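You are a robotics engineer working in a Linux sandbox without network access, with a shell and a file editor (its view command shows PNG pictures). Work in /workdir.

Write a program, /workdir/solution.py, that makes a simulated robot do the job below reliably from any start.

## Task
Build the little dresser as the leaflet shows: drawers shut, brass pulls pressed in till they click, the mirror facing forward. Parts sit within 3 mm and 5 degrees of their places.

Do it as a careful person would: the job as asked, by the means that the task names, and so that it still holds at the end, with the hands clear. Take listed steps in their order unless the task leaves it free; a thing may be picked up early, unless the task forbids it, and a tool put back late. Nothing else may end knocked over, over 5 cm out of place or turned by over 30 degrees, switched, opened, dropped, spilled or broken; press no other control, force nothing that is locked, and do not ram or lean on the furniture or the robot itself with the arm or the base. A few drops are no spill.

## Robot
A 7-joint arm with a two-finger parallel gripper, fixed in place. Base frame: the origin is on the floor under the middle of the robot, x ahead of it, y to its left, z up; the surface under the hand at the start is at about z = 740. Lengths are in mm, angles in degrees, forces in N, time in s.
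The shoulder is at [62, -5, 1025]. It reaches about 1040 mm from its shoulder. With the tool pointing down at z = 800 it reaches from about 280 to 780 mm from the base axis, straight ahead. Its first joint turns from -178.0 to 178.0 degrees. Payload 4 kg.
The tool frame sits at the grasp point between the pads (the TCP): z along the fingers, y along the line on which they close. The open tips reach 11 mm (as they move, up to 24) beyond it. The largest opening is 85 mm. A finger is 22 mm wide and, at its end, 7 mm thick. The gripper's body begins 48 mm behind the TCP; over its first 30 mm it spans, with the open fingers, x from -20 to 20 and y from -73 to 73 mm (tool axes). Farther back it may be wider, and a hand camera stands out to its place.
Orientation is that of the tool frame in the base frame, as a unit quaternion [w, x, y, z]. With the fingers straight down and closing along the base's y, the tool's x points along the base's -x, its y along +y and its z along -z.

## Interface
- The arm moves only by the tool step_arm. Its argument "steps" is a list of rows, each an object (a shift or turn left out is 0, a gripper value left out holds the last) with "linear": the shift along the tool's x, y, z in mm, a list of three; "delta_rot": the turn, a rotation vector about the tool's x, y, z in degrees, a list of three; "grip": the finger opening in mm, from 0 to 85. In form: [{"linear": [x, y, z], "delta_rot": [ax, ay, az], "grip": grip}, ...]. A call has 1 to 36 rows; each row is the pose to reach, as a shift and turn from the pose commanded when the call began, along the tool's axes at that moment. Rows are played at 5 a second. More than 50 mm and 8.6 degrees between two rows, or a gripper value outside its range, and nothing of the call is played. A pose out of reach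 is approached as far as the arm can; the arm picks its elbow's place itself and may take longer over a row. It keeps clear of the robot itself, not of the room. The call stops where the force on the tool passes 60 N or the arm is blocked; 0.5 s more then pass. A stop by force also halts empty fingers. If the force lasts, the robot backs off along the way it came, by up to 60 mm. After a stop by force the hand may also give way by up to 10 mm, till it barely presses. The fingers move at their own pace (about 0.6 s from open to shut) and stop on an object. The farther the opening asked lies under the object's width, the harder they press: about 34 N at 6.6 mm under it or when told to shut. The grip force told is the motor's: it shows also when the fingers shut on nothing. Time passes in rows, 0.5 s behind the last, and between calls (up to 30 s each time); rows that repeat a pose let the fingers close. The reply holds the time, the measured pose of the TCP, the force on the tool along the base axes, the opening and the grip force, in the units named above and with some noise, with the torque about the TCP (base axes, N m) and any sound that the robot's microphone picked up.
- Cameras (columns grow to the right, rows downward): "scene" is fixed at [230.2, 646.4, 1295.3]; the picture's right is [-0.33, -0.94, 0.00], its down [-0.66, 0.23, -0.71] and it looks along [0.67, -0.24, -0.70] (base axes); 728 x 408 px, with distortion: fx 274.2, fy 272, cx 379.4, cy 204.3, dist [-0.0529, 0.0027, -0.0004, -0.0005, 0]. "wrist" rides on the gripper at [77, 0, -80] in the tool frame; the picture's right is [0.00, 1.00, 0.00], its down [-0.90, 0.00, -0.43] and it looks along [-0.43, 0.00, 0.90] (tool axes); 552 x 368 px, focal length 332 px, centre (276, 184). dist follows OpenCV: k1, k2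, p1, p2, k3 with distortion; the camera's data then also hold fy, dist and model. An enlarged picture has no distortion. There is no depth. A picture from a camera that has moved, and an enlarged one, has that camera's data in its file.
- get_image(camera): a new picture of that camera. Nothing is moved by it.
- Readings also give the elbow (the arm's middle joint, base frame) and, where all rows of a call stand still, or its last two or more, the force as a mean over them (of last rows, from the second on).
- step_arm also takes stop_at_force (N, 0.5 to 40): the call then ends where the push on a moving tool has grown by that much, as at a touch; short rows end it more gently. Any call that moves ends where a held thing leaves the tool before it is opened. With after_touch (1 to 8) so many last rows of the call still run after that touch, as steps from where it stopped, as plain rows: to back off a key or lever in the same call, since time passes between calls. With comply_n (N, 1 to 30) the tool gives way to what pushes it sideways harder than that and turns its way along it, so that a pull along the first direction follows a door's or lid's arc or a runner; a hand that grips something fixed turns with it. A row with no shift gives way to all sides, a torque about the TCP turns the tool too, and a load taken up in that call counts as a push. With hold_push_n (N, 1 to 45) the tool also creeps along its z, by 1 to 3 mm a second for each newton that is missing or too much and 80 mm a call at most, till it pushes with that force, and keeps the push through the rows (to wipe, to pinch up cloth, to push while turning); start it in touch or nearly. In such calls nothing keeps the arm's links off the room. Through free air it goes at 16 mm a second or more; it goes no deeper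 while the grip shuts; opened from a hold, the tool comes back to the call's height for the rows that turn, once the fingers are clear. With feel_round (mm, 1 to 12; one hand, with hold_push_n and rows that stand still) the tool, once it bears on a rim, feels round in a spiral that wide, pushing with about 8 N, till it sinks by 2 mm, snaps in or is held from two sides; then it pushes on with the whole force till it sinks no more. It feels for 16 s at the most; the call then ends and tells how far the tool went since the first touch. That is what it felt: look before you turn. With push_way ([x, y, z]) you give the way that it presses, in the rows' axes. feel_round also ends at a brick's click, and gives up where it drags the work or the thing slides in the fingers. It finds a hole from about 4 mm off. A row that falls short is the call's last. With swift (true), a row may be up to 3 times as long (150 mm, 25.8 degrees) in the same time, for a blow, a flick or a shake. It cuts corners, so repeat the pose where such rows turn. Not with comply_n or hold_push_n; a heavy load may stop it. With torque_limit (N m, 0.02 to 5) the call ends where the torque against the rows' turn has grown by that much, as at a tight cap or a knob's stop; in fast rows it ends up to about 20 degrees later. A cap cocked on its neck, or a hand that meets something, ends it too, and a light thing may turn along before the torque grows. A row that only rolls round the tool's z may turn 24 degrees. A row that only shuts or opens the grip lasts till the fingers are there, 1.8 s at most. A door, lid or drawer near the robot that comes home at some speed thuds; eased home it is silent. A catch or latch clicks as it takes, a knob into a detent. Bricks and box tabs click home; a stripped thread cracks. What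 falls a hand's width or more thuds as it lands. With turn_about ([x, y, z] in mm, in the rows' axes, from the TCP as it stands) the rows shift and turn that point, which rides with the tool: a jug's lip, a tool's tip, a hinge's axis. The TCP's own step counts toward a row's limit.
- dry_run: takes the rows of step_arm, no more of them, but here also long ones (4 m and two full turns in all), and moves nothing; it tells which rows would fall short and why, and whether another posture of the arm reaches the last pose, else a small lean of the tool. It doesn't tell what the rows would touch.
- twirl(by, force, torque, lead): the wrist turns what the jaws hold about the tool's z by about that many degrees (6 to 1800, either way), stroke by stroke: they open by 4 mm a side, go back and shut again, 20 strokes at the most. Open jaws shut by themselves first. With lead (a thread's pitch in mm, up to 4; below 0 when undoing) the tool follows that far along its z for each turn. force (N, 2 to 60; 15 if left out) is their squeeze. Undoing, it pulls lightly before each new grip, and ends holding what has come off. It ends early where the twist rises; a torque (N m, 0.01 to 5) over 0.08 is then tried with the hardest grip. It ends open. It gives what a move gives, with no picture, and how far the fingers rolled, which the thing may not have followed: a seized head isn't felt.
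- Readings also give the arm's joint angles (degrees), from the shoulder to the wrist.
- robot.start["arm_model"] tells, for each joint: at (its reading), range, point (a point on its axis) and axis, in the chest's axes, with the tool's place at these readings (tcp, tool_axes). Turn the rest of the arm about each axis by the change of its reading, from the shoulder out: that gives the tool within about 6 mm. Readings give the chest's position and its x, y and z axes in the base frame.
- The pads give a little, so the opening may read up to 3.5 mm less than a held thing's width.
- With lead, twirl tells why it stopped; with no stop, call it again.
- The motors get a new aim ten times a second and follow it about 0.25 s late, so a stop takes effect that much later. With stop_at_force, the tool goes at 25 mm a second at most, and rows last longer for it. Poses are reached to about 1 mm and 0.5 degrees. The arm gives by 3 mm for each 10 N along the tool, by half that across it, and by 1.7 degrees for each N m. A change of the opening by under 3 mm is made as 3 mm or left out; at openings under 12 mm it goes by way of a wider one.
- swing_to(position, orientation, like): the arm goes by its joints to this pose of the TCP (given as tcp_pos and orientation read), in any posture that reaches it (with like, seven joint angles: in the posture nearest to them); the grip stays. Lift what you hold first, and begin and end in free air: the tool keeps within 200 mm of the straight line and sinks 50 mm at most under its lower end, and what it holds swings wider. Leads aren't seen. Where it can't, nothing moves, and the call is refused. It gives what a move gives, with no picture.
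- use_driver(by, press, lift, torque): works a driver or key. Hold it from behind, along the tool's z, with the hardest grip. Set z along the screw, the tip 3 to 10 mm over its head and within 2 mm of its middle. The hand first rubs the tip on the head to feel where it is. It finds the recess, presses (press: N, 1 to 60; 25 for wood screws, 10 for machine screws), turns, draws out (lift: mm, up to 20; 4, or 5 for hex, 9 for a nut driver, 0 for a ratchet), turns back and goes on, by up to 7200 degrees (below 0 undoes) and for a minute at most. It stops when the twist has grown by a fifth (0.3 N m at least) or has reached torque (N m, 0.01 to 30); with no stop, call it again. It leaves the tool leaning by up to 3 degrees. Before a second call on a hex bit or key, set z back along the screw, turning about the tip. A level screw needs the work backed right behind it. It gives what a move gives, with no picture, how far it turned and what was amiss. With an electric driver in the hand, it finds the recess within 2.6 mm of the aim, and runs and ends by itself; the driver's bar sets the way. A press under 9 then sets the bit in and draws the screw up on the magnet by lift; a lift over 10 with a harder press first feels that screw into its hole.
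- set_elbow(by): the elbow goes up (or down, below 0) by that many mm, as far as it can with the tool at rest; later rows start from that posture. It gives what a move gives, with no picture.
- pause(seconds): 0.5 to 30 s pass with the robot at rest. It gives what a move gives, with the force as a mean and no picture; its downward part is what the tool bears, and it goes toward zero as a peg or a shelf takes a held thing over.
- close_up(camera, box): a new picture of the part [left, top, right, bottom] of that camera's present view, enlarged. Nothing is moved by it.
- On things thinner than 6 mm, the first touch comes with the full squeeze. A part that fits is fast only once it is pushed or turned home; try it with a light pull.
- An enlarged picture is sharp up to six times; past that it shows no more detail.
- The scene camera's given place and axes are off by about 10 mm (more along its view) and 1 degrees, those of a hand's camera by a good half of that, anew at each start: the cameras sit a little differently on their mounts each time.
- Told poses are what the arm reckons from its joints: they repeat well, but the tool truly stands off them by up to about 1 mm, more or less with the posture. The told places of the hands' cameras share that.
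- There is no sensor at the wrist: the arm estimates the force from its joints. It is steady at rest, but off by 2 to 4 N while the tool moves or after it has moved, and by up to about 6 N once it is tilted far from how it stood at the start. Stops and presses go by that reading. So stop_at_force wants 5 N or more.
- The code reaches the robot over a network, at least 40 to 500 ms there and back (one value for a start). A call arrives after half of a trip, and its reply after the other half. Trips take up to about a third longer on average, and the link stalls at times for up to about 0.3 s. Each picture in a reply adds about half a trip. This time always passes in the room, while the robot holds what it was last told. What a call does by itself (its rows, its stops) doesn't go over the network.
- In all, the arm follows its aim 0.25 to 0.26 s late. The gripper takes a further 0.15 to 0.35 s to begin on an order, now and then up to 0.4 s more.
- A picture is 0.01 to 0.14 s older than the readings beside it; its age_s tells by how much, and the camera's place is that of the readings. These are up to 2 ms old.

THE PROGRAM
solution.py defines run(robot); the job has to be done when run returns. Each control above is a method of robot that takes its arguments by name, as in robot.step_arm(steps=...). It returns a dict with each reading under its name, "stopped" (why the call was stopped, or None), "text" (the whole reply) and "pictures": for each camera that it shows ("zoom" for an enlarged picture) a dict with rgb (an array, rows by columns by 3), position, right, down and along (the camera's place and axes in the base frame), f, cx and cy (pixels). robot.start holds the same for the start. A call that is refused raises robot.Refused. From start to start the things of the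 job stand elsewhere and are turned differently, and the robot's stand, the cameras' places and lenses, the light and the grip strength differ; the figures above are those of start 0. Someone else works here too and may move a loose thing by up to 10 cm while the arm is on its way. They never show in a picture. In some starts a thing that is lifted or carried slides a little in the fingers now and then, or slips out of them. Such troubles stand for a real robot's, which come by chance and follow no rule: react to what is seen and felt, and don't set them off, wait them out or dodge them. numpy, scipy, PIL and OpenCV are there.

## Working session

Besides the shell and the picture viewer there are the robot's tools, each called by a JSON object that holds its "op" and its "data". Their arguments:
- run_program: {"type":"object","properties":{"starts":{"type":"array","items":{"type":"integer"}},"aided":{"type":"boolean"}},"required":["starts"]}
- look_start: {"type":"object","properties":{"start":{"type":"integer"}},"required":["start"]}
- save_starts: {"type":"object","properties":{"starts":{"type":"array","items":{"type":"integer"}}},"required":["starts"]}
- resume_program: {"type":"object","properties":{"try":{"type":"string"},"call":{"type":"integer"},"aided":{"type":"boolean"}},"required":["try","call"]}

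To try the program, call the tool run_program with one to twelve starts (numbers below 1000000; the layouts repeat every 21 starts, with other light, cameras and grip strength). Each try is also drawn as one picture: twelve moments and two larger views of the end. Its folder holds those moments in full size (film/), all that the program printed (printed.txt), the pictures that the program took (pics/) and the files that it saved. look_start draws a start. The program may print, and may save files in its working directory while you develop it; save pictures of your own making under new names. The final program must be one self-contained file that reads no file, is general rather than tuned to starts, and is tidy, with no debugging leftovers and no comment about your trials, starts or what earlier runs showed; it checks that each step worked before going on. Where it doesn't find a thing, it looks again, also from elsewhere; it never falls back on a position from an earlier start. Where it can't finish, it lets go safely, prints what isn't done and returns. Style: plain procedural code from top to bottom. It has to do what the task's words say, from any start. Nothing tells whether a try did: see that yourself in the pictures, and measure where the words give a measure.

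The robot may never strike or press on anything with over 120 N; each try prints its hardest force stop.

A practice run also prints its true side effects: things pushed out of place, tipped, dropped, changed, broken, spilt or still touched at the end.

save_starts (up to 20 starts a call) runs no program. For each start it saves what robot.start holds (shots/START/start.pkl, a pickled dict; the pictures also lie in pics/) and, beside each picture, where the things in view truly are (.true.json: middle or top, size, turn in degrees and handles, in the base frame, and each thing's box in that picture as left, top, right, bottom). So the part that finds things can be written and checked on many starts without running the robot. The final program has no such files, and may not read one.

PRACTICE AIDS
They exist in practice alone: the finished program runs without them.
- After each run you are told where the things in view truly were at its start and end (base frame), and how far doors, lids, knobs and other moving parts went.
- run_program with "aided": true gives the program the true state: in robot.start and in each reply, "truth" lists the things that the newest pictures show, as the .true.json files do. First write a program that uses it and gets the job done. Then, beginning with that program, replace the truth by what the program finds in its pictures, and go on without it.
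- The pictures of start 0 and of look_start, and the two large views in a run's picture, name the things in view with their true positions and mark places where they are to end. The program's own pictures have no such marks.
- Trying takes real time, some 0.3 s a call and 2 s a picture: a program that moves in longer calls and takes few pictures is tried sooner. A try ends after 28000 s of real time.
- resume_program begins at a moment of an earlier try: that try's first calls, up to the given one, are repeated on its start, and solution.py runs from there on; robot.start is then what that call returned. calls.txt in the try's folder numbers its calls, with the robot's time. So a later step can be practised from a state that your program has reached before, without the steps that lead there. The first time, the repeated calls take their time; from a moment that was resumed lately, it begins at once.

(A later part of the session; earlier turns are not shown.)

```bash
cd /workdir; cp dev/final_a.py solution.py; for s in 153 132; do grep -v "views_from\|travel" runs/040_start$s/trace.txt | cut -c1-150 | grep -v " v7[0-9] .* refine" | head -64; done; grep -h travel runs/040_start153/trace.txt | head -5
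```

```text
-- reconcile 11 views miss 0.39 e 0.2 0.5 0.6 0.1 7s
camera [ -0.64  -2.43 -16.74  -0.25  -0.09  -0.19] [ 0.   -0.    0.04  0.02 -0.01  0.    0.  ] pad 0.08
== right side from call 73, real 275 s
-- plan #73 right side -1 w10 tool [  0.   4. 128. 125. 125.  -5.]  0s
 #74 take g60 at [501.5, 124.6, 863.0] F [ 0  0 -1] w 60.0  
 #77 take [0. 0. 0.] at [560.1, 248.2, 962.5] F [-1  0 -1] w 60.0  
 v79 right side _stock 0.85/562 -0.1 -0.3 0.1 -0.1 -0.0 0.1 e 0.1 -0.8 -0.4 -0.5
 #80 take g26 at [560.1, 248.2, 962.5] F [-1  0 -1] w 25.9  
 #81 take [ 0.8  0.4 52.2] at [556.1, 249.4, 910.2] F [ 0  0 -1] w 25.9  
     left [-1.4  0.3  2.2 -0.   0.  -0.1]
 #82 take [  0.   0. -55.] at [560.3, 247.2, 965.4] F [-3  0 -1] w 25.9  
## At the right side: the fingers were stopped on their way to the right side.
-- recover #82 lost [] held None
 #83 withdraw g30.0 at [560.3, 247.3, 965.3] F [-3  0 -1] w 30.0  
 v89 plinth refine 0.90/314 0.1 -0.2 -0.1 -0.0 0.0 -0.0 e 0.3 0.3 0.9 0.1
-- plan #89 right side -2 w10 tool [  0.   4. 128. 125. 125.  -5.]  1s
 #90 take g60 at [574.5, 212.6, 1073.1] F [-2 -2  1] w 60.0  
 #93 take [-0. -0.  0.] at [558.7, 248.2, 963.0] F [-1  0  1] w 60.0  
 v94 rack refine 0.62/826 0.3 0.4 0.2 0.0 -0.1 0.0 e 0.3 0.9 0.2 -0.6
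 v94 rack refine 0.71/161 0.1 0.2 0.1 -0.0 0.0 0.0 e 0.1 0.7 0.1 -0.6
 v95 right side _stock 0.85/561 -0.2 -0.0 0.0 0.0 0.1 0.0 e 0.1 -0.6 -0.3 -0.5
 #96 take g26 at [558.7, 248.2, 963.0] F [-1  0  1] w 25.9  
 #97 take [ 2.1  0.  52.7] at [556.5, 249.4, 910.4] F [0 1 1] w 25.9  
     left [-1.6  0.3  2.3  0.  -0.1 -0.3]
 #98 take [ -0.  -0. -55.] at [561.1, 247.5, 965.2] F [-2 -1 -1] w 25.9  
## At the right side: the fingers were stopped on their way to the right side.
-- recover #98 lost [] held None
 #99 withdraw g30.0 at [561.0, 247.7, 965.2] F [-2 -1 -1] w 30.0  
 v105 plinth refine 0.89/312 0.1 0.1 -0.3 0.0 0.0 -0.0 e 0.4 0.4 0.7 0.1
-- plan #105 right side -3 w10 tool [  -0.   -6.  128.  127. -127.   -0.]  1s
 #106 take g60 at [574.3, 212.6, 1072.3] F [-2 -1 -1] w 60.0  
 #108 take [-0.  0.  0.] at [543.7, 253.3, 963.8] F [-1 -1  0] w 60.0  
 v109 rack refine 0.68/834 0.1 -0.6 0.1 0.0 -0.1 -0.0 e 0.2 0.1 0.1 -0.6
 v110 right side _stock 0.90/484 0.2 0.2 0.2 0.1 -0.1 -0.1 e 0.2 -1.3 0.0 -0.5
 #111 take g26 at [543.7, 253.3, 963.8] F [-1 -1  0] w 25.9  
 #112 take [ 1.3  0.4 52.8] at [542.4, 254.3, 910.2] F [-2  0  0] w 25.9  
     left [-0.9 -0.4  1.6 -0.  -0.1  0.1]
 #113 take [ 0.  0. 20.] at [542.6, 254.0, 890.1] F [ 0 -1  1] w 25.9  
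     left [-0.6 -0.2  1.5 -0.  -0.1  0.1]
 #114 take g0 at [542.7, 253.9, 890.3] F [ 1 -2  1] w 10.0  
 #115 lift [ -0.  -0. -34.] at [542.6, 254.4, 924.6] F [-2  0 -3] w 10.0  
     left [-0.8 -0.6  2.   0.1  0.2  0.1]
 #117 put_in [0. 0. 0.] at [462.4, 103.2, 941.5] F [-1  1 -1] w 10.0  
 v119 right side t_held 0.98/228 -0.2 0.0 0.2 0.1 0.1 0.2 e 0.6 -0.0 -2.3 -0.2
 v119 plinth resser 0.95/379 -0.5 -0.2 -0.1 0.0 0.0 0.0 e -0.1 0.3 0.6 0.1
 #120 put_in [ 1.   1.  -2.2] at [463.2, 103.6, 943.8] F [-1  2 -2] w 10.0  
     left [-0.6 -0.5  2.2 -0.1 -0.1 -0.2]
 #121 put_in [ 0. -0. -0.] at [463.1, 103.6, 943.7] F [-1  2 -2] w 10.0  
 v123 right side t_held 0.98/229 -0.1 0.0 0.2 0.1 0.1 0.3 e 0.5 0.9 -2.1 -0.2
 v123 plinth resser 0.96/380 0.0 0.3 -0.2 0.0 -0.0 -0.0 e -0.1 0.6 0.5 0.0
 #124 put_in [ 0.4 -0.  -0.1] at [463.1, 103.6, 943.4] F [-1  2 -2] w 10.0  
     left [-1.  -0.4  1.9  0.1  0.2  0.3]
 #125 put_in [0. 0. 0.] at [463.1, 103.6, 943.4] F [-1  2 -2] w 10.0  
 v127 right side t_held 0.98/230 -0.0 -0.0 0.2 0.1 0.1 0.3 e 0.4 0.1 -2.2 -0.7
 v127 plinth resser 0.96/382 0.1 -0.2 0.1 -0.0 -0.0 0.0 e -0.0 0.5 0.5 0.1
 #128 put_in [ 0.3 -0.  -0.4] at [462.9, 104.7, 944.3] F [-1  1 -2] w 10.0  
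## At the right side: the right side met something on its way in.
-- recover #128 lost [] held right side
 v130 right side t_held 0.99/226 -0.0 0.0 0.2 0.1 0.1 0.2 e 0.7 0.1 -2.6 -0.7
!#132 set_down swing_to at [541.0, 254.2, 938.8] F [-4 -1 -2] w 10.0  
!#133 set_down [ 0. -0.  0.] at [541.1, 254.0, 938.9] F [-4 -1 -3] w 10.0  
 v135 right side t_held 0.86/225 -0.3 0.1 0.0 0.0 -0.4 0.1 e 0.5 0.8 -1.8 -0.5
 v135 rack refine 0.66/943 -0.2 -0.4 -0.1 0.0 -0.1 0.1 e -0.0 -0.3 -0.1 -0.5
 #136 set_down [ 1.4 -0.1 27.9] at [540.2, 254.4, 911.0] F [-1 -1 -1] w 10.0  
-- reconcile 11 views miss 0.35 e -0.3 0.4 1.2 0.2 6s
camera [ 0.23  6.93 -5.91 -0.16 -0.18  0.06] [ 0.    0.01  0.01  0.   -0.07  0.01  0.  ] pad -0.35
== right side from call 72, real 281 s
-- plan #72 right side -1 w10 tool [  0.   4. 128. 125. 125.  -5.]  0s
 #73 take g60 at [510.7, 126.7, 863.2] F [-1  0  2] w 60.1  
 #76 take [0. 0. 0.] at [559.6, 247.4, 963.1] F [-1  0  2] w 60.1  
 v78 right side _stock 0.89/506 -0.3 -0.2 -0.0 -0.0 0.2 0.1 e 0.6 -0.2 -0.3 -0.3
 #79 take g26 at [559.5, 247.4, 963.1] F [-2 -1  0] w 26.1  
 #80 take [-0.9 -1.  54.2] at [554.5, 250.0, 908.7] F [-1  1  2] w 26.1  
     left [ 0.9  0.3  0.4 -0.1  0.4 -0.2]
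 #81 take [ 0. -0. 20.] at [552.5, 250.7, 889.0] F [0 1 2] w 26.1  
     left [ 1.3  0.3  0.6 -0.1  0.4 -0.2]
 #82 take g0 at [552.4, 250.7, 889.1] F [0 0 2] w 10.1  
 #83 lift [ -3.   -0.  -33.9] at [553.0, 250.3, 923.0] F [ 0  1 -2] w 10.1  
     left [ 0.7  0.1  0.7 -0.1  0.4 -0.1]
 #85 put_in [-0.  0.  0.] at [461.2, 93.6, 940.8] F [0 3 0] w 10.1  
 v87 right side t_held 0.97/258 -0.3 -0.1 -0.1 -0.1 -0.4 0.1 e 0.6 0.1 -1.3 0.0
 v87 plinth resser 0.98/342 -0.1 0.4 -0.3 -0.0 -0.0 -0.1 e 0.2 -0.0 0.7 0.1
 #88 put_in [-0.5 -0.1 -0.5] at [460.4, 94.4, 941.4] F [ 0  2 -1] w 10.1  
     left [ 1.2 -0.4  0.8  0.4  0.   0.2]
 #89 put_in [ 2.7  0.  30.9] at [460.5, 94.2, 910.3] F [-1  1  2] w 10.1  
     left [ 0.9 -0.3  0.7  0.4  0.   0.2]
 v91 right side t_held 0.96/260 -0.3 -0.1 -0.0 -0.0 -0.4 0.1 e 0.1 0.7 -0.8 -0.5
 v91 plinth resser 0.98/318 -0.1 -0.1 0.0 -0.0 0.1 0.0 e 0.0 -0.1 0.7 0.1
 #92 put_in [ 0.4 -0.5  2.2] at [461.2, 94.2, 908.5] F [0 0 1] w 10.1  
     left [ 1.   0.2  1.   0.2 -0.1 -0.2]
!#93 push_home [ 1.7  0.  19.4] at [461.6, 93.6, 890.7] F [-1  1  6] w 10.1  
     left [ 0.6  0.7  2.7  0.2  0.3 -0.2]
 #94 let_go g26 at [461.6, 93.7, 890.8] F [0 2 3] w 26.1  
 #95 let_go [  0.   0. -75.] at [460.4, 87.3, 963.5] F [ 0  2 -1] w 26.1  
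     left [ 0.6  0.4  0.8  0.   0.2 -0.2]
 v96 plinth resser 0.97/399 -0.0 -0.1 -0.0 -0.1 -0.0 0.0 e 0.0 -0.3 0.7 0.2
 v96 right side _place 0.98/189 0.1 -0.1 0.2 -0.2 -0.1 -0.1 e 0.4 0.1 0.3 0.1
   placed right side [ 0.06 -0.07  0.19 -0.04 -0.1  -0.05]
== left side from call 96, real 367 s
-- plan #96 left side -1 w10 tool [  0.   4. 128. 125. 125.  -5.]  1s
 #97 take g60 at [460.3, 87.3, 963.4] F [ 0  2 -1] w 60.1  
 #100 take [-0.  0. -0.] at [581.4, 308.0, 963.2] F [0 1 1] w 60.1  
 v101 rack refine 0.85/757 -0.0 -0.7 0.1 -0.0 -0.1 0.1 e -0.3 -0.4 0.1 -0.4
 v102 left side _stock 0.91/573 0.1 0.1 0.1 -0.1 -0.0 0.0 e -0.3 0.1 -0.3 -0.3
 #103 take g26 at [581.4, 308.0, 963.2] F [0 2 1] w 26.1  
 #104 take [-1.4 -0.4 54.6] at [575.2, 310.0, 908.8] F [-1  1  2] w 26.1  
     left [ 1.   0.1  0.5 -0.1  0.3 -0.2]
 #105 take [ 0.  0. 20.] at [573.7, 310.7, 888.8] F [-1  1  2] w 26.1  
     left [ 0.9  0.2  0.4 -0.1  0.3 -0.2]
 #106 take g0 at [573.8, 310.7, 889.0] F [0 1 2] w 10.1  
 #107 lift [ -3.    0.  -33.9] at [573.6, 310.9, 922.5] F [-2  1 -2] w 10.1  
     left [ 1.   0.4  0.1 -0.1  0.3 -0.2]
 #110 put_in [-0.  0.  0.] at [639.8, 68.1, 940.6] F [0 1 0] w 10.1  
 v112 left side t_held 0.98/256 -0.1 0.0 0.1 -0.1 -0.2 0.1 e 1.1 0.2 -1.5 0.1
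 v112 plinth resser 0.90/402 0.3 -0.1 0.3 0.1 0.0 0.1 e 0.3 -0.3 1.0 0.3
 #113 put_in [-1.2 -0.1 -1. ] at [639.8, 69.5, 941.3] F [0 0 0] w 10.1  
     left [ 0.9  0.2  0.3  0.1  0.2 -0.2]
 #114 put_in [ 2.7  0.  30.9] at [640.2, 69.5, 910.4] F [2 1 1] w 10.1  
     left [ 1.   0.6  0.4  0.1  0.2 -0.2]
 v116 left side t_held 0.97/258 -0.1 -0.0 0.1 -0.1 -0.2 0.2 e 0.6 0.0 -1.4 0.1
 v116 plinth resser 0.86/323 0.2 0.3 -0.1 0.0 0.0 -0.0 e 0.5 0.0 0.9 0.3
 #117 put_in [0.7 0.5 2.1] at [639.6, 68.6, 908.2] F [-1  0  0] w 10.1  
     left [ 0.4  0.4  0.4  0.  -0.1  0.1]
!#118 push_home [ 1.7  0.  19.5] at [639.8, 69.0, 890.5] F [-1 -1  4] w 10.1  
     left [ 1.   0.5  2.2 -0.   0.2  0.1]
 #119 let_go g26 at [639.8, 68.8, 888.5] F [0 1 1] w 26.1  
 #120 let_go [  0.   0. -75.] at [638.3, 62.8, 963.7] F [0 2 0] w 26.1  
     left [ 1.2 -0.   0.7 -0.   0.2  0.1]
```

```bash
cd /workdir && ls runs | tail -20 && cat src/c_arm.py
```

```text
035_start124
036_start105
036_start109
036_start110
037_start125
037_start147
037_start148
037_start149
037_start150
037_start151
037_start152
037_start153
037_start154
037_start155
037_start156
037_start157
038_start153
039_start153
040_start132
040_start153
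# ---------------------------------------------------------------- the arm and its ways

UPPER_ARM, FOREARM, HAND = 420.8, 314.4, 309.5
LOWEST = np.array([-175, -126, -175, 12, -175, -117, -175])
HIGHEST = np.array([175, 126, 175, 145, 175, 117, 175])
MAST = np.array([-110, 175])
SWIVELS = np.arange(-80.0, 81, 10)
MOUNT = shift(77, 0, -80) @ turn(y=-25.5) @ turn(z=90)

state = SimpleNamespace()


def begin(robot):
    """Sets up what the program knows at the start."""
    state.robot = robot
    state.mishaps = (Trouble, robot.Refused, ValueError)
    state.reply = robot.start
    state.shoulder = np.array(robot.start["chest position"]) + (60, 0, 0)
    state.camera_error = np.eye(4)
    state.joint_errors = np.zeros(7)
    state.aim = measured()
    state.opening = 85
    state.table = 740.0
    state.unseen = 220
    state.poses = {}
    state.riders = {"plinth": {}, **deepcopy(STOCK)}
    state.stances = {name: np.eye(4) for name in PLACES}
    state.lost = {}
    state.sounds = ""
    state.doubt = 0
    state.balks = []
    state.held = None
    state.share = 0
    state.random = np.random.default_rng(0)


def tips(opening):
    """How far the finger tips stand out beyond the TCP."""
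    return np.sqrt(57.15 ** 2 - (opening / 2 - 5.5) ** 2) - 32.7


@cache
def hand_boxes(opening):
    pad, tip = opening / 2, tips(opening)
    boxes = (block(-20, 20, -73, 73, -78, tip - 62, GREY) + block(-30, 30, -66, 66, -100, -78, GREY)
             + block(-38, 38, -38, 38, -160, -100, GREY) + block(-46, 46, -46, 46, -355, -160, GREY)
             + block(0, 88, -46, 46, -170, -128, GREY) + block(-56, -30, -22, 22, -122, -80, GREY))
    for side in (-1, 1):
        boxes += (block(-11, 11, side * pad, side * (pad + 8), tip - 20, tip, GREY)
                  + block(-13.5, 13.5, side * pad, side * (pad + 20), tip - 38, tip - 20, GREY)
                  + block(-19.5, 19.5, side * pad, side * min(pad + 42, 74), tip - 62, tip - 38, GREY))
    return np.array(boxes + block(38, 100, -22, 22, -115, -68, GREY))


@cache
def hand_corners(opening):
    return np.concatenate([list(product(*box[:6].reshape(3, 2))) for box in hand_boxes(opening)])


def about(axis, angles):
    return Rotation.from_euler(axis, np.reshape(angles, (-1, 1))).as_matrix()


def links(joints):
    """The axes of the upper arm and of the forearm for rows of joint angles."""
    q = np.radians(np.atleast_2d(joints)).T
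    upper = about("z", q[0]) @ about("y", q[1])
    return upper, upper @ about("z", -q[2]) @ about("y", q[3])


def tool_at(joints):
    """The tool's poses for rows of joint angles."""
    q = np.radians(np.atleast_2d(joints)).T
    upper, fore = links(joints)
    hand = fore @ about("z", -q[4]) @ about("y", q[5]) @ about("z", np.pi - q[6])
    tools = np.tile(np.eye(4), (len(hand), 1, 1))
    tools[:, :3, :3] = hand
    tools[:, :3, 3] = state.shoulder + (UPPER_ARM * upper + FOREARM * fore + HAND * hand)[:, :, 2]
    return tools


def standoff(joints, errors):
    """How the tool stands off the pose that the arm reckons, if its joints read wrong by so much."""
    reckoned, true = tool_at([joints, joints + errors])
    return inverse(reckoned) @ true


def measured():
    """The tool's pose by the last readings."""
    w, x, y, z = state.reply["orientation"]
    told = pose(state.reply["tcp_pos"], Rotation.from_quat((x, y, z, w)).as_rotvec(degrees=True))
    return told @ standoff(state.reply["joint angles"], state.joint_errors)


def off_mast(joints):
    """How far the arm's middle line stays from the mast on the robot's stand."""
    upper, fore = links(joints)
    elbow = UPPER_ARM * upper[:, None, :2, 2]
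    shares = np.linspace(0, 1, 9)[:, None]
    line = np.concatenate([shares * elbow, elbow + shares * FOREARM * fore[:, None, :2, 2]], 1)
    return np.linalg.norm(line - MAST, axis=2).min(1)


def joints_for(tool):
    """The joint angles for a pose, a row for each swivel, and their margins to the limits."""
    wrist = tool[:3, 3] - HAND * tool[:3, 2] - state.shoulder
    bend = (wrist @ wrist - UPPER_ARM ** 2 - FOREARM ** 2) / (2 * UPPER_ARM * FOREARM)
    q3 = np.radians(SWIVELS)
    q4 = np.full(len(q3), np.arccos(np.clip(bend, -1, 1)))
    x, y = FOREARM * np.sin(q4) * np.cos(q3), -FOREARM * np.sin(q4) * np.sin(q3)
    z = UPPER_ARM + FOREARM * np.cos(q4)
    out = np.sqrt(np.maximum(x ** 2 + z ** 2 - wrist[2] ** 2, 0))
    q2 = np.arctan2(out, wrist[2]) - np.arctan2(x, z)
    q1 = np.arctan2(wrist[1], wrist[0]) - np.arctan2(y, out)
    shoulder = np.degrees([q1, q2, q3, q4]).T
    hand = links(shoulder)[1].transpose(0, 2, 1) @ tool[:3, :3]
    q5 = -np.arctan2(hand[:, 1, 2], hand[:, 0, 2])
    q6 = np.arccos(np.clip(hand[:, 2, 2], -1, 1))
    q7 = np.arctan2(hand[:, 2, 1], hand[:, 2, 0])
    joints = np.c_[shoulder, np.degrees([q5, q6, q7]).T]
    margin = np.minimum.reduce([np.minimum(joints - LOWEST, HIGHEST - joints).min(1), joints[:, 5],
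                                (out - 100) / 4, (off_mast(joints) - 90) / 2])
    return joints, margin - 30 * max(bend - 1, 0)


def posture(*tools):
    """The joint angles for the first pose, in the swivel that suits all the poses, and its ease."""
    joints, margins = zip(*(joints_for(tool) for tool in tools))
    ease = np.minimum(np.min(margins, 0), 25) - 0.08 * np.abs(SWIVELS)
    ease[np.ptp(joints, axis=0).max(1) > 120] = -99
    best = ease.argmax()
    return joints[0][best], ease[best]


def solids(frames, boxes):
    """The middles, axes and half sizes of the boxes at each of the frames."""
    frames = np.reshape(frames, (-1, 4, 4))
    low, high = boxes[:, 0:6:2], boxes[:, 1:6:2]
    middles = (low + high) / 2 @ frames[:, :3, :3].transpose(0, 2, 1) + frames[:, None, :3, 3]
    return (middles.reshape(-1, 3), np.repeat(frames[:, :3, :3], len(boxes), 0),
            np.tile((high - low) / 2, (len(frames), 1)))


def joined(*many):
    """Several sets of solids as one."""
    return [np.concatenate(column) for column in zip(*many)]


def obstacles(without=()):
    """The table, the robot's foot and all known things but the held one."""
    fixed = block(*(state.shoulder[[0, 0, 1, 1]] + (-60, 60, -60, 60)), 0, 1090, GREY)
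    if "table" not in without:
        fixed += block(-2000, 2000, -2000, 2000, 0, state.table + state.unseen, GREY)
    return joined(solids(np.eye(4), np.array(fixed)),
                  *(solids(frame, boxes_of(name)) for name, frame in state.poses.items()
                    if name != state.held and name not in without))


def clearance(frames, boxes, others):
    """For each frame, how far the boxes stay from the other solids; told up to 40 mm."""
    middle, axes, half = solids(frames, boxes)
    gaps = np.full(len(middle), 40.0)
    local = np.einsum("ijk,jkl->ijl", middle[:, None] - others[0], others[1])
    rough = np.linalg.norm(np.maximum(np.abs(local) - others[2], 0), axis=2)
    i, j = np.nonzero(rough - np.linalg.norm(half, axis=1)[:, None] < 40)
    own = axes[i].transpose(0, 2, 1) @ others[1][j]
    plain = np.broadcast_to(np.eye(3), own.shape)
    across = np.cross(own[:, :, None], plain[:, None]).reshape(-1, 9, 3)
    across[np.linalg.norm(across, axis=2) < 1e-3] = (0, 0, 1)
    across /= np.linalg.norm(across, axis=2, keepdims=True)
    ways = np.concatenate([own, plain, across], 1)
    room = (np.abs(ways @ local[i, j, :, None]) - np.abs(ways) @ others[2][j, :, None]
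            - np.abs(ways @ own.transpose(0, 2, 1)) @ half[i, :, None])
    np.minimum.at(gaps, i, room.max((1, 2)))
    return gaps.reshape(-1, len(boxes)).min(1)


def room_along(tools, others):
    """The clearance of the hand and of what it holds at each of these poses."""
    gaps = clearance(tools, hand_boxes(state.opening), others)
    if state.held:
        gaps = np.minimum(gaps, clearance(tools @ state.grasp, boxes_of(state.held), others))
    return gaps


def lose(name, frame):
    """Notes that a part is missing, and where it last was."""
    state.lost[name] = middle_of(name, frame)
    for table in (state.poses, state.stances, *state.riders.values()):
        table.pop(name, None)


def heed(reply, aim):
    """Takes in the reply to a move; tells whether the move ran to its end."""
    state.reply = reply
    state.sounds += str(reply.get("heard", ""))
    state.aim = measured() if reply["stopped"] else aim
    if state.held and (reply["gripper_width"] < state.hold.width - 4.5
                       or "left the tool" in str(reply["stopped"])):
        name, state.held = state.held, None
        lose(name, state.aim @ state.grasp)
        raise Trouble(f"the {name} slipped out of the fingers")
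    return not reply["stopped"]


def grip(opening):
    """Opens or shuts the fingers with the tool at rest; tells how wide they stand then."""
    heed(state.robot.step_arm(steps=3 * [{"grip": opening}]), state.aim)
    state.opening = max(opening, state.reply["gripper_width"])
    return state.reply["gripper_width"]


def follow(tools, **options):
    """Moves the tool through these poses, one a row; tells whether nothing stopped it."""
    for first in range(0, len(tools), 33):
        batch = list(tools[first:first + 33])
        steps = [offset(state.aim, tool) for tool in batch + 2 * batch[-1:]]
        rows = [{"linear": list(by[:3]), "delta_rot": list(by[3:])} for by in steps]
        if not heed(state.robot.step_arm(steps=rows, **options), batch[-1]):
            return False
    return True


def slide(goal, pace=20.0, **options):
    """Moves the tool straight to a pose, `pace` mm a row; tells whether nothing stopped it."""
    by = offset(state.aim, goal)
    count = int(max(np.linalg.norm(by[:3]) / pace, np.linalg.norm(by[3:]) / 4) + 1)
    return follow([moved(state.aim, by * (i + 1) / count) for i in range(count)], **options)


def creep(goal, force, pace=2.0):
    """Moves straight and slowly till the tool is there or meets this force; tells what is left."""
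    slide(goal, pace, stop_at_force=force)
    return apart(measured(), goal)[0]


def waypoint(tool, height, reach):
    """The pose raised to a height and drawn in to a reach."""
    result = tool.copy()
    out = tool[:2, 3] - state.shoulder[:2]
    result[:2, 3] -= out * max(1 - reach / np.linalg.norm(out), 0)
    result[2, 3] = max(tool[2, 3], height)
    return result


def routes(start, end):
    """Lists of postures that lead from one posture to another, the plainest first."""
    def raised(joints, height, reach):
        options, margins = joints_for(waypoint(tool_at(joints)[0], height, reach))
        cost = np.abs(options - joints).max(1) - 3 * np.minimum(margins, 10)
        return [options[cost.argmin()]] if margins[cost.argmin()] > 3 else []

    def ladder(joints, height):
        rungs = np.arange(tool_at(joints)[0, 2, 3] + 50, height - 20, 50)
        return [above for rung in rungs for above in raised(joints, rung, 1000)]

    levels = list(product((820, 870, 930, 1000, 1070, 1140, 1210), (800, 600, 500, 420)))
    midway = (start + end) / 2
    found = [[start, end], [start, np.r_[midway[0], 20, 0, 80, 0, 70, midway[6]], end]]
    for level in levels:
        first, last = raised(start, *level), raised(end, *level)
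        found += [[start, *first, *last, end]] if first and last else []
        found += [[start, *one, end] for one in (first, last) if one]
    yield from sorted(found, key=lambda way: np.linalg.norm(np.diff(way, axis=0), axis=1).sum())
    for level in levels:
        yield [start, *ladder(start, level[0]), *raised(start, *level),
               *raised(end, *level), *ladder(end, level[0])[::-1], end]
    for first, last in product((10, 25, 40), repeat=2):
        yield [start, start - first * np.eye(7)[1], end - last * np.eye(7)[1], end]


def route(start, end):
    """Postures that lead from one to the other, as clear of all things as can be."""
    others = obstacles()
    ends = tool_at([start, end])
    gaps = room_along(ends, others)
    best, best_share = None, 0.1
    for way in routes(start, end):
        path = np.concatenate([np.linspace(a, b, int(np.abs(b - a).max() / 2.5) + 3)
                               for a, b in zip(way, way[1:])])
        if off_mast(path).min() < min(88, off_mast(start)[0] - 5):
            continue
        tools = tool_at(path)
        gone = np.linalg.norm(tools[:, None, :3, 3] - ends[:, :3, 3], axis=2)
        need = np.clip((0.7 * gaps + 0.15 * gone).min(1), 3, 35)
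        share = (room_along(tools, others) / need).min()
        if share > best_share + 0.05 * (best is not None and len(way) > len(best)):
            best, best_share = way, share
        if share >= 1:
            break
    return best


def swing(tool, joints):
    """Moves to a nearby pose by the joints, or else straight."""
    told = tool @ inverse(standoff(joints, state.joint_errors))
    x, y, z, w = Rotation.from_matrix(told[:3, :3]).as_quat()
    try:
        reply = state.robot.swing_to(position=list(told[:3, 3]), orientation=[w, x, y, z],
                                     like=list(joints))
        arrived = heed(reply, tool)
    except state.robot.Refused:
        arrived = slide(tool)
    if not arrived:
        raise Trouble(f"the arm was stopped on its way: {state.reply['stopped']}")


def travel(goal, *later):
    """Takes the tool through free air to a pose, in a posture that also reaches the later ones.

    Tells whether there was a clear way.
    """
    end, ease = posture(goal, *later)
    way = route(np.array(state.reply["joint angles"]), end) if ease > 0 else None
    if way is None:
        return False
    stops = []
    for a, b in zip(way, way[1:]):
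        count = int(np.ceil(np.abs((b - a) / (40, 30, 40, 40, 40, 40, 90)).max() - 0.05))
        stops += list(np.linspace(a, b, count + 1)[1:])
    for joints in stops[:-1]:
        swing(tool_at(joints)[0], joints)
    swing(goal, end)
    # After a swing the arm may sag a little; rows that stand still bring it to its aim.
    follow(2 * [state.aim])
    return True
```

```bash
cd /workdir && cat src/a_head.py && cat dev/mk.py && cat dev/x9.py && diff <(cat dev/src_v8/*.py) <(cat src/*.py)
```

```text
"""Builds the little dresser from its kit, step by step as the leaflet shows.

Every thing of the kit has a model made of boxes.  The hand camera finds the things by their
colours and measures them by their edges; the same boxes keep the arm's ways clear.
Lengths are in mm, angles in degrees, forces in N.  A pose is a 4x4 matrix.
"""
from copy import deepcopy
from functools import cache
from itertools import product
from types import SimpleNamespace

import cv2
import numpy as np
from scipy.optimize import least_squares
from scipy.spatial.transform import Rotation


class Trouble(Exception):
    """A step could not be done."""


class Impasse(Trouble):
    """A trouble that is likely to be the same at the next try."""


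# ---------------------------------------------------------------- poses

def pose(shift=(0, 0, 0), turn=(0, 0, 0)):
    """The pose with this shift and rotation vector."""
    result = np.eye(4)
    result[:3, :3] = cv2.Rodrigues(np.radians(np.asarray(turn, float)))[0]
    result[:3, 3] = shift
    return result


def shift(x=0, y=0, z=0):
    return pose((x, y, z))


def turn(x=0, y=0, z=0):
    return pose(turn=(x, y, z))


def inverse(frame):
    return np.linalg.inv(frame)


def apply(frame, points):
    return np.asarray(points, float) @ frame[:3, :3].T + frame[:3, 3]


def offset(start, end):
    """The shift and rotation vector, in the axes of `start`, that lead from there to `end`."""
    step = inverse(start) @ end
    return np.r_[step[:3, 3], Rotation.from_matrix(step[:3, :3]).as_rotvec(degrees=True)]


def moved(frame, by):
    return frame @ pose(by[:3], by[3:])


def apart(start, end):
    """The distance and the angle between two poses."""
    by = offset(start, end)
    return np.linalg.norm(by[:3]), np.linalg.norm(by[3:])


def bearing(vector):
    return np.degrees(np.arctan2(vector[1], vector[0]))


def downward(heading=0, lean=0):
    """Fingers down, the camera's side towards `heading`, the tips swung that way by `lean`."""
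    return turn(z=heading) @ turn(x=180) @ turn(y=lean)


"""python3 dev/mk.py [resume=runs/X/s_name.pkl] [stop=name] [plain]"""
import sys,glob,base64,zlib,pickle
a=dict((x.split('=')+[''])[:2] for x in sys.argv[1:])
s=''.join(open(f).read().rstrip('\n')+'\n\n\n' for f in sorted(glob.glob('/workdir/src/*.py'))).rstrip('\n')+'\n'
if 'plain' not in a:
    r=None
    if 'resume' in a:
        b=open(a['resume'],'rb').read()
        if '/v_' in a['resume']:
            import numpy; v=pickle.loads(b); b=pickle.dumps((None,int(a['resume'].split('/v_')[1][:4]),v[a.get('when','before')]))
        r=base64.b64encode(zlib.compress(b)).decode(); print('resume at call',pickle.loads(b)[1])
    s+=open('/workdir/dev/wrap.py').read()+f"RESUME = {r!r}\nSTOP_AT = {a.get('stop')!r}\nOVERLAYS = {'noov' not in a}\n"
    import json,os,numpy as np
    P={}
    for n in filter(None,a.get('prep','').split(',')):
        f=sorted(glob.glob(f'/workdir/runs/*_start{n}/prep.pkl')+glob.glob(f'/workdir/runs/019_start{n}/s_rightside.pkl'))[-1]
        P[tuple(np.round(json.load(open(os.path.dirname(f)+'/pics/000_scene.json'))['position']))]=(int(n),pickle.load(open(f,'rb'))[2])
    for n in filter(None,a.get('ids','').split(',')):
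        P[tuple(np.round(pickle.load(open(f'/workdir/shots/{n}/start.pkl','rb'))['pictures']['scene']['position']))]=(int(n),None)
    s+=f"PREP = {base64.b64encode(zlib.compress(pickle.dumps(P))).decode()!r}\n"
    if 'extra' in a: s+=open(a['extra']).read()
open('/workdir/solution.py','w').write(s); compile(s,'s','exec'); print(len(s.splitlines()),'lines')
real_advance = advance
def advance(name):
    if D.calls > 135: raise Halt()
    return real_advance(name)
real_creep = creep
def creep(goal, force, pace=2.0):
    r = real_creep(goal, force, pace); say("     left", offset(measured(), goal).round(1)); return r
400,403d399
< def settle():
<     heed(state.robot.pause(seconds=0.6), state.aim)
< 
< 
522c518,519
<     settle()
---
>     # After a swing the arm may sag a little; rows that stand still bring it to its aim.
>     follow(2 * [state.aim])
787,789c784,786
<         trials = state.random.normal(size=(1200, 6)) * spread * scale
<         trials[:300] *= 0.3
<         score = -0.5 * (((error + trials) / spread) ** 2).sum(1)
---
>         draws = state.random.normal(size=(1200, 6)) * spread * scale
>         draws[:300] *= 0.3
>         score = -0.5 * (((error + draws) / spread) ** 2).sum(1)
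791c788
<             moves = slope @ trials.T
---
>             moves = slope @ draws.T
797c794
<         error += trials[np.argsort(-score)[:4]].mean(0)
---
>         error += draws[np.argsort(-score)[:4]].mean(0)
894c891
<         for spread in ((6, 6, 2, 0.4, 0.4, 4), (2, 2, 2, 0.4, 0.4, 1.5)):
---
>         for spread in ((6, 6, 8, 0.4, 0.4, 4), (2, 2, 3, 0.4, 0.4, 1.5)):
901a899
>         note(name, resting(name, state.poses[name]))
1083,1085c1081,1083
<         trials = jitter(frames, pivot, scale * np.array(spread), 30)
<         scores = likeness(name, trials, all_clues, **detail).reshape(-1, 30)
<         frames = trials[scores.argmax(1) + 30 * np.arange(len(frames))]
---
>         draws = jitter(frames, pivot, scale * np.array(spread), 30)
>         scores = likeness(name, draws, all_clues, **detail).reshape(-1, 30)
>         frames = draws[scores.argmax(1) + 30 * np.arange(len(frames))]
```

```bash
cd /workdir && sed -n 1,140p src/d_sight.py && ls runs/040_start153 | head -30 && cat dev/wrap.py
```

```text
# ---------------------------------------------------------------- seeing

# Each colour as a line of points (log red/green, log green/blue), with the table's grey at zero.
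HUES = {GREY: [(-0.01, 0), (0.03, 0.04)], GREEN: [(-0.11, 0.06), (-0.45, 0.25)],
        RED: [(0.36, 0.1), (0.58, 0.3), (0.68, 0.6), (0.85, 1.4)],
        PALE: [(0.17, 0.26), (0.27, 0.42), (0.36, 0.4), (0.42, 0.6)],
        PURPLE: [(0.4, -0.15), (1.2, -0.3)], BRASS: [(0.17, 0.6), (0.3, 1.0), (0.45, 1.7)]}


def colour_table():
    """How likely each colour is, over a grid of hues in steps of 0.02 from -1."""
    grid = np.stack(np.meshgrid(*2 * [np.arange(150) * 0.02 - 1], indexing="ij"), 2)
    distance = []
    for line in HUES.values():
        points = np.concatenate([np.linspace(a, b, 20) for a, b in zip(line, line[1:])])
        distance.append(np.linalg.norm((grid[:, :, None] - points) * (1, 0.7), axis=3).min(2))
    likely = np.exp((np.min(distance, 0) - distance) / 0.025)
    likely /= likely.sum(0)
    return np.stack([*likely, np.full((150, 150), 0.5)], 2).astype(np.float32)


def colour_at(boxes, points):
    """The colour of the box that each point lies in, or -1."""
    inside = ((points[:, None] > boxes[:, 0:6:2]) & (points[:, None] < boxes[:, 1:6:2])).all(2)
    return np.where(inside.any(1), boxes[inside.argmax(1), 6], -1)


def box_edges(boxes):
    """Points on the outer edges and colour borders: places, ways, ways out, and edge numbers."""
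    found = [np.zeros((0, 9))]
    for box, axis, i, j in product(boxes, range(3), (0, 1), (0, 1)):
        u, v = (axis + 1) % 3, (axis + 2) % 3
        low, high = box[2 * axis] + 1, box[2 * axis + 1] - 1
        count = int((high - low) / 1.5)
        points = np.zeros((max(count, 0), 3))
        points[:, axis] = low + (np.arange(count) + 0.5) / max(count, 1) * (high - low)
        points[:, u], points[:, v] = box[2 * u + i], box[2 * v + j]
        corners = np.array([0.3 * (a * np.eye(3)[u] + b * np.eye(3)[v])
                            for a, b in product((-1, 1), repeat=2)])
        around = np.array([colour_at(boxes, points + corner) for corner in corners])
        filled = (around >= 0).sum(0)
        keep = (filled == 1) | ((filled < 4) & ((around > box[6]).any(0) | (box[6] == BRASS)))
        found.append(np.c_[points, np.tile(np.eye(3)[axis], (len(points), 1)),
                           (around < 0).T @ corners][keep])
    points, ways, outward = np.split(np.concatenate(found), 3, axis=1)
    numbers = np.unique(np.c_[points * (1 - ways), outward].round(1), axis=0, return_inverse=True)[1]
    return points, ways, outward, numbers.ravel()


def box_skin(boxes):
    """Points spread over the outer faces: places, normals as long as their areas, and colours."""
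    found = []
    for box, axis, end in product(boxes, range(3), (0, 1)):
        low, size = box[0:6:2], box[1:6:2] - box[0:6:2]
        area = size.prod() / size[axis]
        count = int(4 * np.sqrt(area)) + 1
        shares = np.insert((np.arange(1, count + 1)[:, None] * (0.7549, 0.5698)) % 1, axis, end, 1)
        points, normal = low + shares * size, (2 * end - 1) * np.eye(3)[axis]
        rows = np.c_[points, np.tile([*normal * area / count, box[6]], (count, 1))]
        found.append(rows[colour_at(boxes, points + 0.1 * normal) < 0])
    rows = np.concatenate(found)
    return rows[:, :3], rows[:, 3:6], rows[:, 6].astype(int)


COLOUR_TABLE = colour_table()
SKINS = {kind: box_skin(boxes) for kind, boxes in BOXES.items()}
# A pull is round: it has no edges to go by.
EDGES = {kind: box_edges(boxes[:0] if kind == "pull" else boxes) for kind, boxes in BOXES.items()}


def hues(rgb):
    logs = np.log(cv2.GaussianBlur(rgb.astype(np.float32), (0, 0), 0.7) + 6)
    return logs[..., :2] - logs[..., 1:]


def white_of(rgb):
    """The hue of the grey things in a picture."""
    all_hues = hues(rgb)[rgb.min(2) > 50]
    white = np.array([0, 0.05])
    for width in (0.12, 0.08, 0.05):
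        white = np.median(all_hues[np.abs(all_hues - white).max(1) < width], 0)
    return white


def project(view, points):
    """The pixels of points that are given in the camera's frame."""
    return view.centre + view.focus * points[..., :2] / np.maximum(points[..., 2:], 1)


def corrected(view):
    """Gives a view the poses of the tool and of the camera, by what is known of the arm's errors."""
    view.tool = view.told @ standoff(view.joints, state.joint_errors)
    view.camera = view.tool @ MOUNT @ state.camera_error
    return view


def view_of(shot):
    """A picture with its camera, its colours and its gradients; the fingers are blanked out."""
    axes = Rotation.from_matrix(np.c_[shot["right"], shot["down"], shot["along"]])
    view = corrected(SimpleNamespace(
        told=pose(shot["position"], axes.as_rotvec(degrees=True)) @ inverse(MOUNT),
        joints=state.reply["joint angles"], focus=shot["f"], rgb=shot["rgb"],
        centre=np.array([shot["cx"], shot["cy"]]) - 0.5))
    covered = np.zeros(view.rgb.shape[:2], np.uint8)
    for box in hand_boxes(state.reply["gripper_width"]):
        if box[4] > -60:
            corners = apply(inverse(MOUNT @ state.camera_error), list(product(*box[:6].reshape(3, 2))))
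            cv2.fillConvexPoly(covered, cv2.convexHull(project(view, corners).astype(np.int32)), 1)
    view.free = cv2.dilate(covered, np.ones((7, 7), np.uint8)) == 0
    view.free[[0, 1, -2, -1]] = view.free[:, [0, 1, -2, -1]] = False
    cells = np.clip((hues(view.rgb) - state.white + 1.01) / 0.02, 0, 149).astype(int)
    view.colours = COLOUR_TABLE[cells[..., 0], cells[..., 1]]
    view.colours[~view.free] = 0.4
    smooth = cv2.GaussianBlur(view.rgb.astype(np.float32), (0, 0), 0.6)
    level = cv2.GaussianBlur(smooth.mean(2), (0, 0), 6)[..., None] + 25
    view.slopes = [cv2.Scharr(smooth, -1, *order) / 32 / level * view.free[..., None]
                   for order in ((1, 0), (0, 1))]
    return view


def look(box=None):
    """A view from the hand camera, or an enlarged part of it."""
    if box is None:
        view = view_of(state.robot.get_image(camera="wrist")["pictures"]["wrist"])
    else:
        view = view_of(state.robot.close_up(camera="wrist", box=box)["pictures"]["zoom"])
    state.aim = view.tool
    if state.held:
        state.poses[state.held] = view.tool @ state.grasp
    return view


def pixels_of(view, points):
    return project(view, apply(inverse(view.camera), points))


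def rays_of(view, pixels):
    """The points that these pixels show at a depth of 1."""
    flat = (np.reshape(pixels, (-1, 2)) - view.centre) / view.focus
    return apply(view.camera, np.c_[flat, np.ones(len(flat))])
c_0073_advance.pkl
c_0082_call.pkl
c_0089_advance.pkl
c_0098_call.pkl
c_0105_advance.pkl
c_0128_call.pkl
c_0149_call.pkl
c_0171_call.pkl
calls.txt
film
film.png
pics
prep.pkl
printed.txt
solution.py
trace.txt
v_0004_prep_views_from.pkl
v_0007_prep_views_from.pkl
v_0010_prep_views_from.pkl
v_0014_prep_views_from.pkl
v_0018_prep_views_from.pkl
v_0022_prep_views_from.pkl
v_0025_prep_views_from.pkl
v_0029_prep_views_from.pkl
v_0032_prep_views_from.pkl
v_0035_prep_views_from.pkl
v_0040_prep_views_from.pkl
v_0043_prep_views_from.pkl
v_0046_prep_views_from.pkl
v_0050_prep_views_from.pkl


# ================================================================ development wrapper
import base64, pickle, sys, time, traceback, zlib, os
np.set_printoptions(precision=2, suppress=True, linewidth=200)
D = SimpleNamespace(calls=0, pending=[], n=0, truth={}, out=open("trace.txt", "w"), step="prep", t0=time.time())
def say(*a):
    print(*a, file=D.out, flush=True)
def dev_overlay(view, items):
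    im = cv2.resize((255 * (view.rgb[:, :, ::-1] / 255.) ** .75).astype(np.uint8), None, fx=2, fy=2, interpolation=cv2.INTER_CUBIC)
    for name, frame in items.items():
        l = edge_lines(name, items, view, 5)
        if not l or not len(l.seen): continue
        gap, w = nearest_edges(l, 1.5)
        tol = 2.2 * np.hypot(0.5, 0.25 * view.focus / l.seen[:, 2])
        for p, g, ww, b, t in zip(l.pixels, gap, w, l.border, tol):
            ok = abs(g) < t and ww > (.15 if b else .08)
            cv2.circle(im, tuple(np.rint(((p + .5) * 2 - .5) * 8).astype(int)), 10, ((0, 255, 0) if b else (255, 255, 0)) if ok else ((0, 0, 255) if b else (255, 0, 255)), -1, cv2.LINE_AA, 3)
    return im
def snapshot():
    return deepcopy({k: v for k, v in vars(state).items() if k not in ("robot", "reply", "mishaps")} | {"reply": {k: v for k, v in state.reply.items() if k not in ("pictures", "truth", "arm_model")}})
def flush():
    for tag, shot, view, before in D.pending:
        if D.step != "prep" and OVERLAYS:
            im = dev_overlay(view, {k: v for k, v in things_near(view.tool[:3, 3], 300).items() if k != "leaflet"})
            cv2.putText(im, tag, (5, 20), 0, 0.7, (0, 255, 255), 2)
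            cv2.imwrite(f"o_{tag}.jpg", im)
        pickle.dump(dict(shot=shot, before=before, after=snapshot()), open(f"v_{tag}.pkl", "wb"))
    D.pending = []
class Proxy:
    def __init__(self, robot):
        self.real, self.start, self.Refused = robot, robot.start, robot.Refused
    def __getattr__(self, name):
        def call(**kw):
            if name not in ("get_image", "close_up"): flush()
            try:
                r = getattr(self.real, name)(**kw)
            except self.Refused as e:
                say("   refused", name, str(e)[:200]); raise
            D.calls += 1
            if name in ("get_image", "close_up"):
                D.shot = dict(list(r["pictures"].values())[0], truth=r.get("truth")); D.truth = r.get("truth") or []
            else:
                extra = {k: v for k, v in r.items() if not k.startswith(("joints allow", "stopped in")) and k not in ("stopped", "text", "time", "tcp_pos", "orientation", "wrist_force", "ft_torque", "gripper_width", "grip_force", "joint angles", "mean force", "elbow", "pictures", "truth", "chest position", "chest axes")}
                last = kw["steps"][-1] if "steps" in kw else {}
                f = np.array(r["wrist_force"]); who = sys._getframe(1)
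                while who.f_code.co_name in ("slide", "follow", "creep", "grip", "swing", "settle", "travel", "go_to"): who = who.f_back
                loud = r["stopped"] or extra or np.abs(f).max() > 3.5
                if name == "step_arm" or loud:
                    say(("!" if loud else " ") + f"#{D.calls} {who.f_code.co_name}", name if not last else f"g{last['grip']}" if "grip" in last else np.round(last["linear"], 1), "at", r["tcp_pos"], "F", np.round(f).astype(int), "w", r["gripper_width"], (r["stopped"] or "").replace("the force on the tool changed by as much as was asked", "touch")[:60].split(";")[0], extra or "")
            return r
        return call
TRUE = {"plinth": "dresser plinth", "left side": "left dresser side", "right side": "right dresser side", "back": "back panel", "drawer": "little drawer", "top": "dresser top", "post": "mirror post", "mirror": "framed mirror", "pull": "brass pull", "rack": "panel rack", "post holder": "post holder", "pull holder": "knob holder", "leaflet": "dresser leaflet"}
def versus(name, frame):
    B = BOXES[kind_of(name)]; c = apply(frame, (B[:, 0:6:2].min(0) + B[:, 1:6:2].max(0)) / 2)
    ts = [t for t in D.truth if t["name"] == TRUE[kind_of(name)]]
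    if not ts: return ""
    t = min(ts, key=lambda t: np.linalg.norm(c - t["centre"]))
    return "e " + " ".join(map(str, np.round([*((c - t['centre']) @ frame[:3, :3]), (bearing(frame[:3, 0]) - t['yaw'] + 90) % 180 - 90], 1))) + (f" tilt {t['tilt']}" if t['tilt'] % 90 else "")
real_look, real_fit = look, fit
def look(box=None):
    view = real_look(box); D.n += 1
    tag = f"{D.calls:04d}_{D.step.replace(' ', '')}_{sys._getframe(1).f_code.co_name}"
    D.pending.append((tag, D.shot, view, snapshot()))
    return view
def fit(name, frame, views, spread, pivot=None, **kw):
    r = real_fit(name, frame, views, spread, pivot, **kw)
    f = sys._getframe(1); who = f.f_code.co_name
    if who not in ("reconcile", "find", "<listcomp>", "locate", "fitted", "after", "<genexpr>") and not (who == "sight_held" and spread[0] in (2, 0.5)):
        p = frame if pivot is None else pivot
        say(f" v{D.calls} {name} {who[-6:]} {r[1]:.2f}/{sum(len(m[2]) for m in r[2])}", *np.round(offset(p, r[0] @ inverse(frame) @ p), 1), versus(name, r[0]))
    return r
def wrap(fn, before=None, after=None):
    real = globals()[fn]
    def call(*a, **k):
        t = time.process_time(); b = before(*a, **k) if before else None
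        r = real(*a, **k)
        if after: after(r, b, time.process_time() - t, *a, **k)
        return r
    globals()[fn] = call
def tilt(frame): return round(float(np.degrees(np.arccos(np.clip(frame[2, 2], -1, 1)))))
def hold_text(p):
    return "none" if p.merit < -900 else f"{p.merit:.0f} w{p.hold.width} tool {offset(np.eye(4), p.hold.tool).round()} " + (f"rest {p.rest.stand} {p.rest.frame[:3, 3].round()} tilt {tilt(p.rest.frame)}" if p.rest else "")
def checkpoint(*a):
    flush(); pickle.dump((D.step, D.calls, snapshot()), open(f"c_{D.calls:04d}_{sys._getframe(2).f_code.co_name}.pkl", "wb"))
wrap("plan", checkpoint, lambda r, b, t, n: say(f"-- plan #{D.calls} {r[0]}", hold_text(r[1]), f"{t:.0f}s"))
wrap("locate", None, lambda r, b, t, n, v, s, g=None: say(f"-- locate #{D.calls} {n} none") if r[0] is None else say(f"-- locate #{D.calls} {n} views {len(v)} at {middle_of(n, r[0]).round()} up {r[0][2, :3].round(2)} share {r[1]:.2f}", versus(n, r[0]), f"{t:.0f}s"))
wrap("sight_held", lambda *a: state.taken, lambda r, b, t, n, th=(): None if b is state.taken else say("-- slid", n, offset(np.eye(4), state.taken @ inverse(b)).round(1)))
wrap("sight_pull", None, lambda r, b, t, n, v: say(f" v{D.calls} {n} {r}", versus(n, state.poses[n])))
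wrap("fit_pull", None, lambda r, b, t, n, f, v, s: len(f) > 1 or say(f" v{D.calls} fit_pull {r[1]:.2f}", offset(f[0], r[0]).round(1), versus(n, r[0])))
wrap("recover", lambda: (checkpoint(), say(f"-- recover #{D.calls} lost {list(state.lost)} held {state.held}")))
wrap("reconcile", None, lambda r, b, t, v, p: say(f"-- reconcile {len(v)} views miss {r[1]:.2f}", versus("plinth", r[0]), f"{t:.0f}s"))
wrap("inspect", None, lambda r, b, t: say("-- inspect", *(f"{k[:2]}{k[-1]}{v[:3].round(1)}" for k, v in r.items())))
wrap("brass_share", None, lambda r, b, t, *a: say(f"   brass {r:.2f}"))
real_print = print
def print(*a, file=None, **k):
    real_print(*a, file=file, **k)
    if file is None: real_print("##", *a, file=D.out, flush=True)
real_swing = swing
def swing(tool, joints):
    key = state.held and D.drops.get(state.held)
    if key and sys._getframe(3).f_code.co_name in ("put_in", "set_down"):
        how = key[0]
        if how[0] > 0:
            key[0] = (how[0] - 1, *how[1:])
        else:
            key.pop(0); by = offset(state.aim, tool); by *= min(1, how[1] / np.linalg.norm(by[:3]), 25 / np.linalg.norm(by[3:])); say("-- inject", how)
            rows = [{"linear": list(by[:3] * i / 5), "delta_rot": list(by[3:] * i / 5), "grip": 0 if i < 2 else 85} for i in range(1, 6)]
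            state.robot.step_arm(steps=rows + 3 * rows[-1:])
            heed(state.robot.step_arm(steps=4 * [{"grip": 0}]), state.aim)
    real_swing(tool, joints)
real_build = build
class Halt(Exception): pass
def build(name):
    flush(); D.step = name
    if name == STOP_AT: raise Halt()
    say(f"== {name} from call {D.calls}, real {time.time() - D.t0:.0f} s")
    thing = MOVES.get(getattr(D, "start", None), {}).get(name)
    if thing:
        group = with_riders(thing, state.poses[thing]); others = obstacles(without=[*group, "table"])
        for far, angle in product((90, 70, 50, 30, 15), range(10, 360, 30)):
            frame = shift(*apply(turn(z=angle), (far, 0, 0))) @ state.poses[thing] @ turn(z=8)
            if min(clearance(f, boxes_of(n), others)[0] for n, f in with_riders(thing, frame).items()) > 25 and 380 < np.linalg.norm((frame[:3, 3] - state.shoulder)[:2]) < 720:
                note(thing, frame); say("-- belief moved", thing, far, angle); break
    real_build(name)
    say("   placed", name, offset(state.poses["plinth"] @ PLACES[name], state.poses[name]))
real_prepare = prepare
def prepare():
    state.mishaps = state.mishaps[:2]
    if D.prep:
        keep = {k: getattr(state, k) for k in ("reply", "aim", "opening")}
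        vars(state).update(D.prep); vars(state).update(keep)
        state.outline = np.concatenate([corners_of(name, frame)[:, :2] for name, frame in state.poses.items()])
        choose_front()
    else:
        real_prepare(); pickle.dump((None, 0, snapshot()), open("prep.pkl", "wb"))
    say("camera", offset(np.eye(4), state.camera_error), state.joint_errors, "pad", round(state.pad_middle, 2))
real_run = run
def unpack(text): return pickle.loads(zlib.decompress(base64.b64decode(text)))
def run(robot):
    robot = Proxy(robot); D.drops = {}
    try:
        if RESUME:
            name, D.calls, snap = unpack(RESUME)
            state.doubt = 0; state.balks = []; state.joint_errors = np.zeros(7); vars(state).update(snap); state.robot = robot; state.mishaps = (Trouble, robot.Refused); D.drops = DROPS.get("resume", {})
            if "experiment" in globals():
                D.step = name or "x"; experiment()
            else:
                D.step = name
                if state.lost or state.held: recover()
                for step in STEPS[STEPS.index(name):]: build(step)
                print(finish())
        else:
            D.start, D.prep = unpack(PREP).get(tuple(np.round(robot.start["pictures"]["scene"]["position"])), (None, None))
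            D.drops = DROPS.get(D.start, {})
            if "experiment" in globals():
                begin(robot); prepare(); experiment()
            else:
                real_run(robot)
    except Halt:
        pass
    except Exception as e:
        say(traceback.format_exc()); print("FAILED at", D.step, repr(e))
    flush(); print(f"calls {D.calls} real {time.time() - D.t0:.0f} s")
DROPS = {}
MOVES = {}
```

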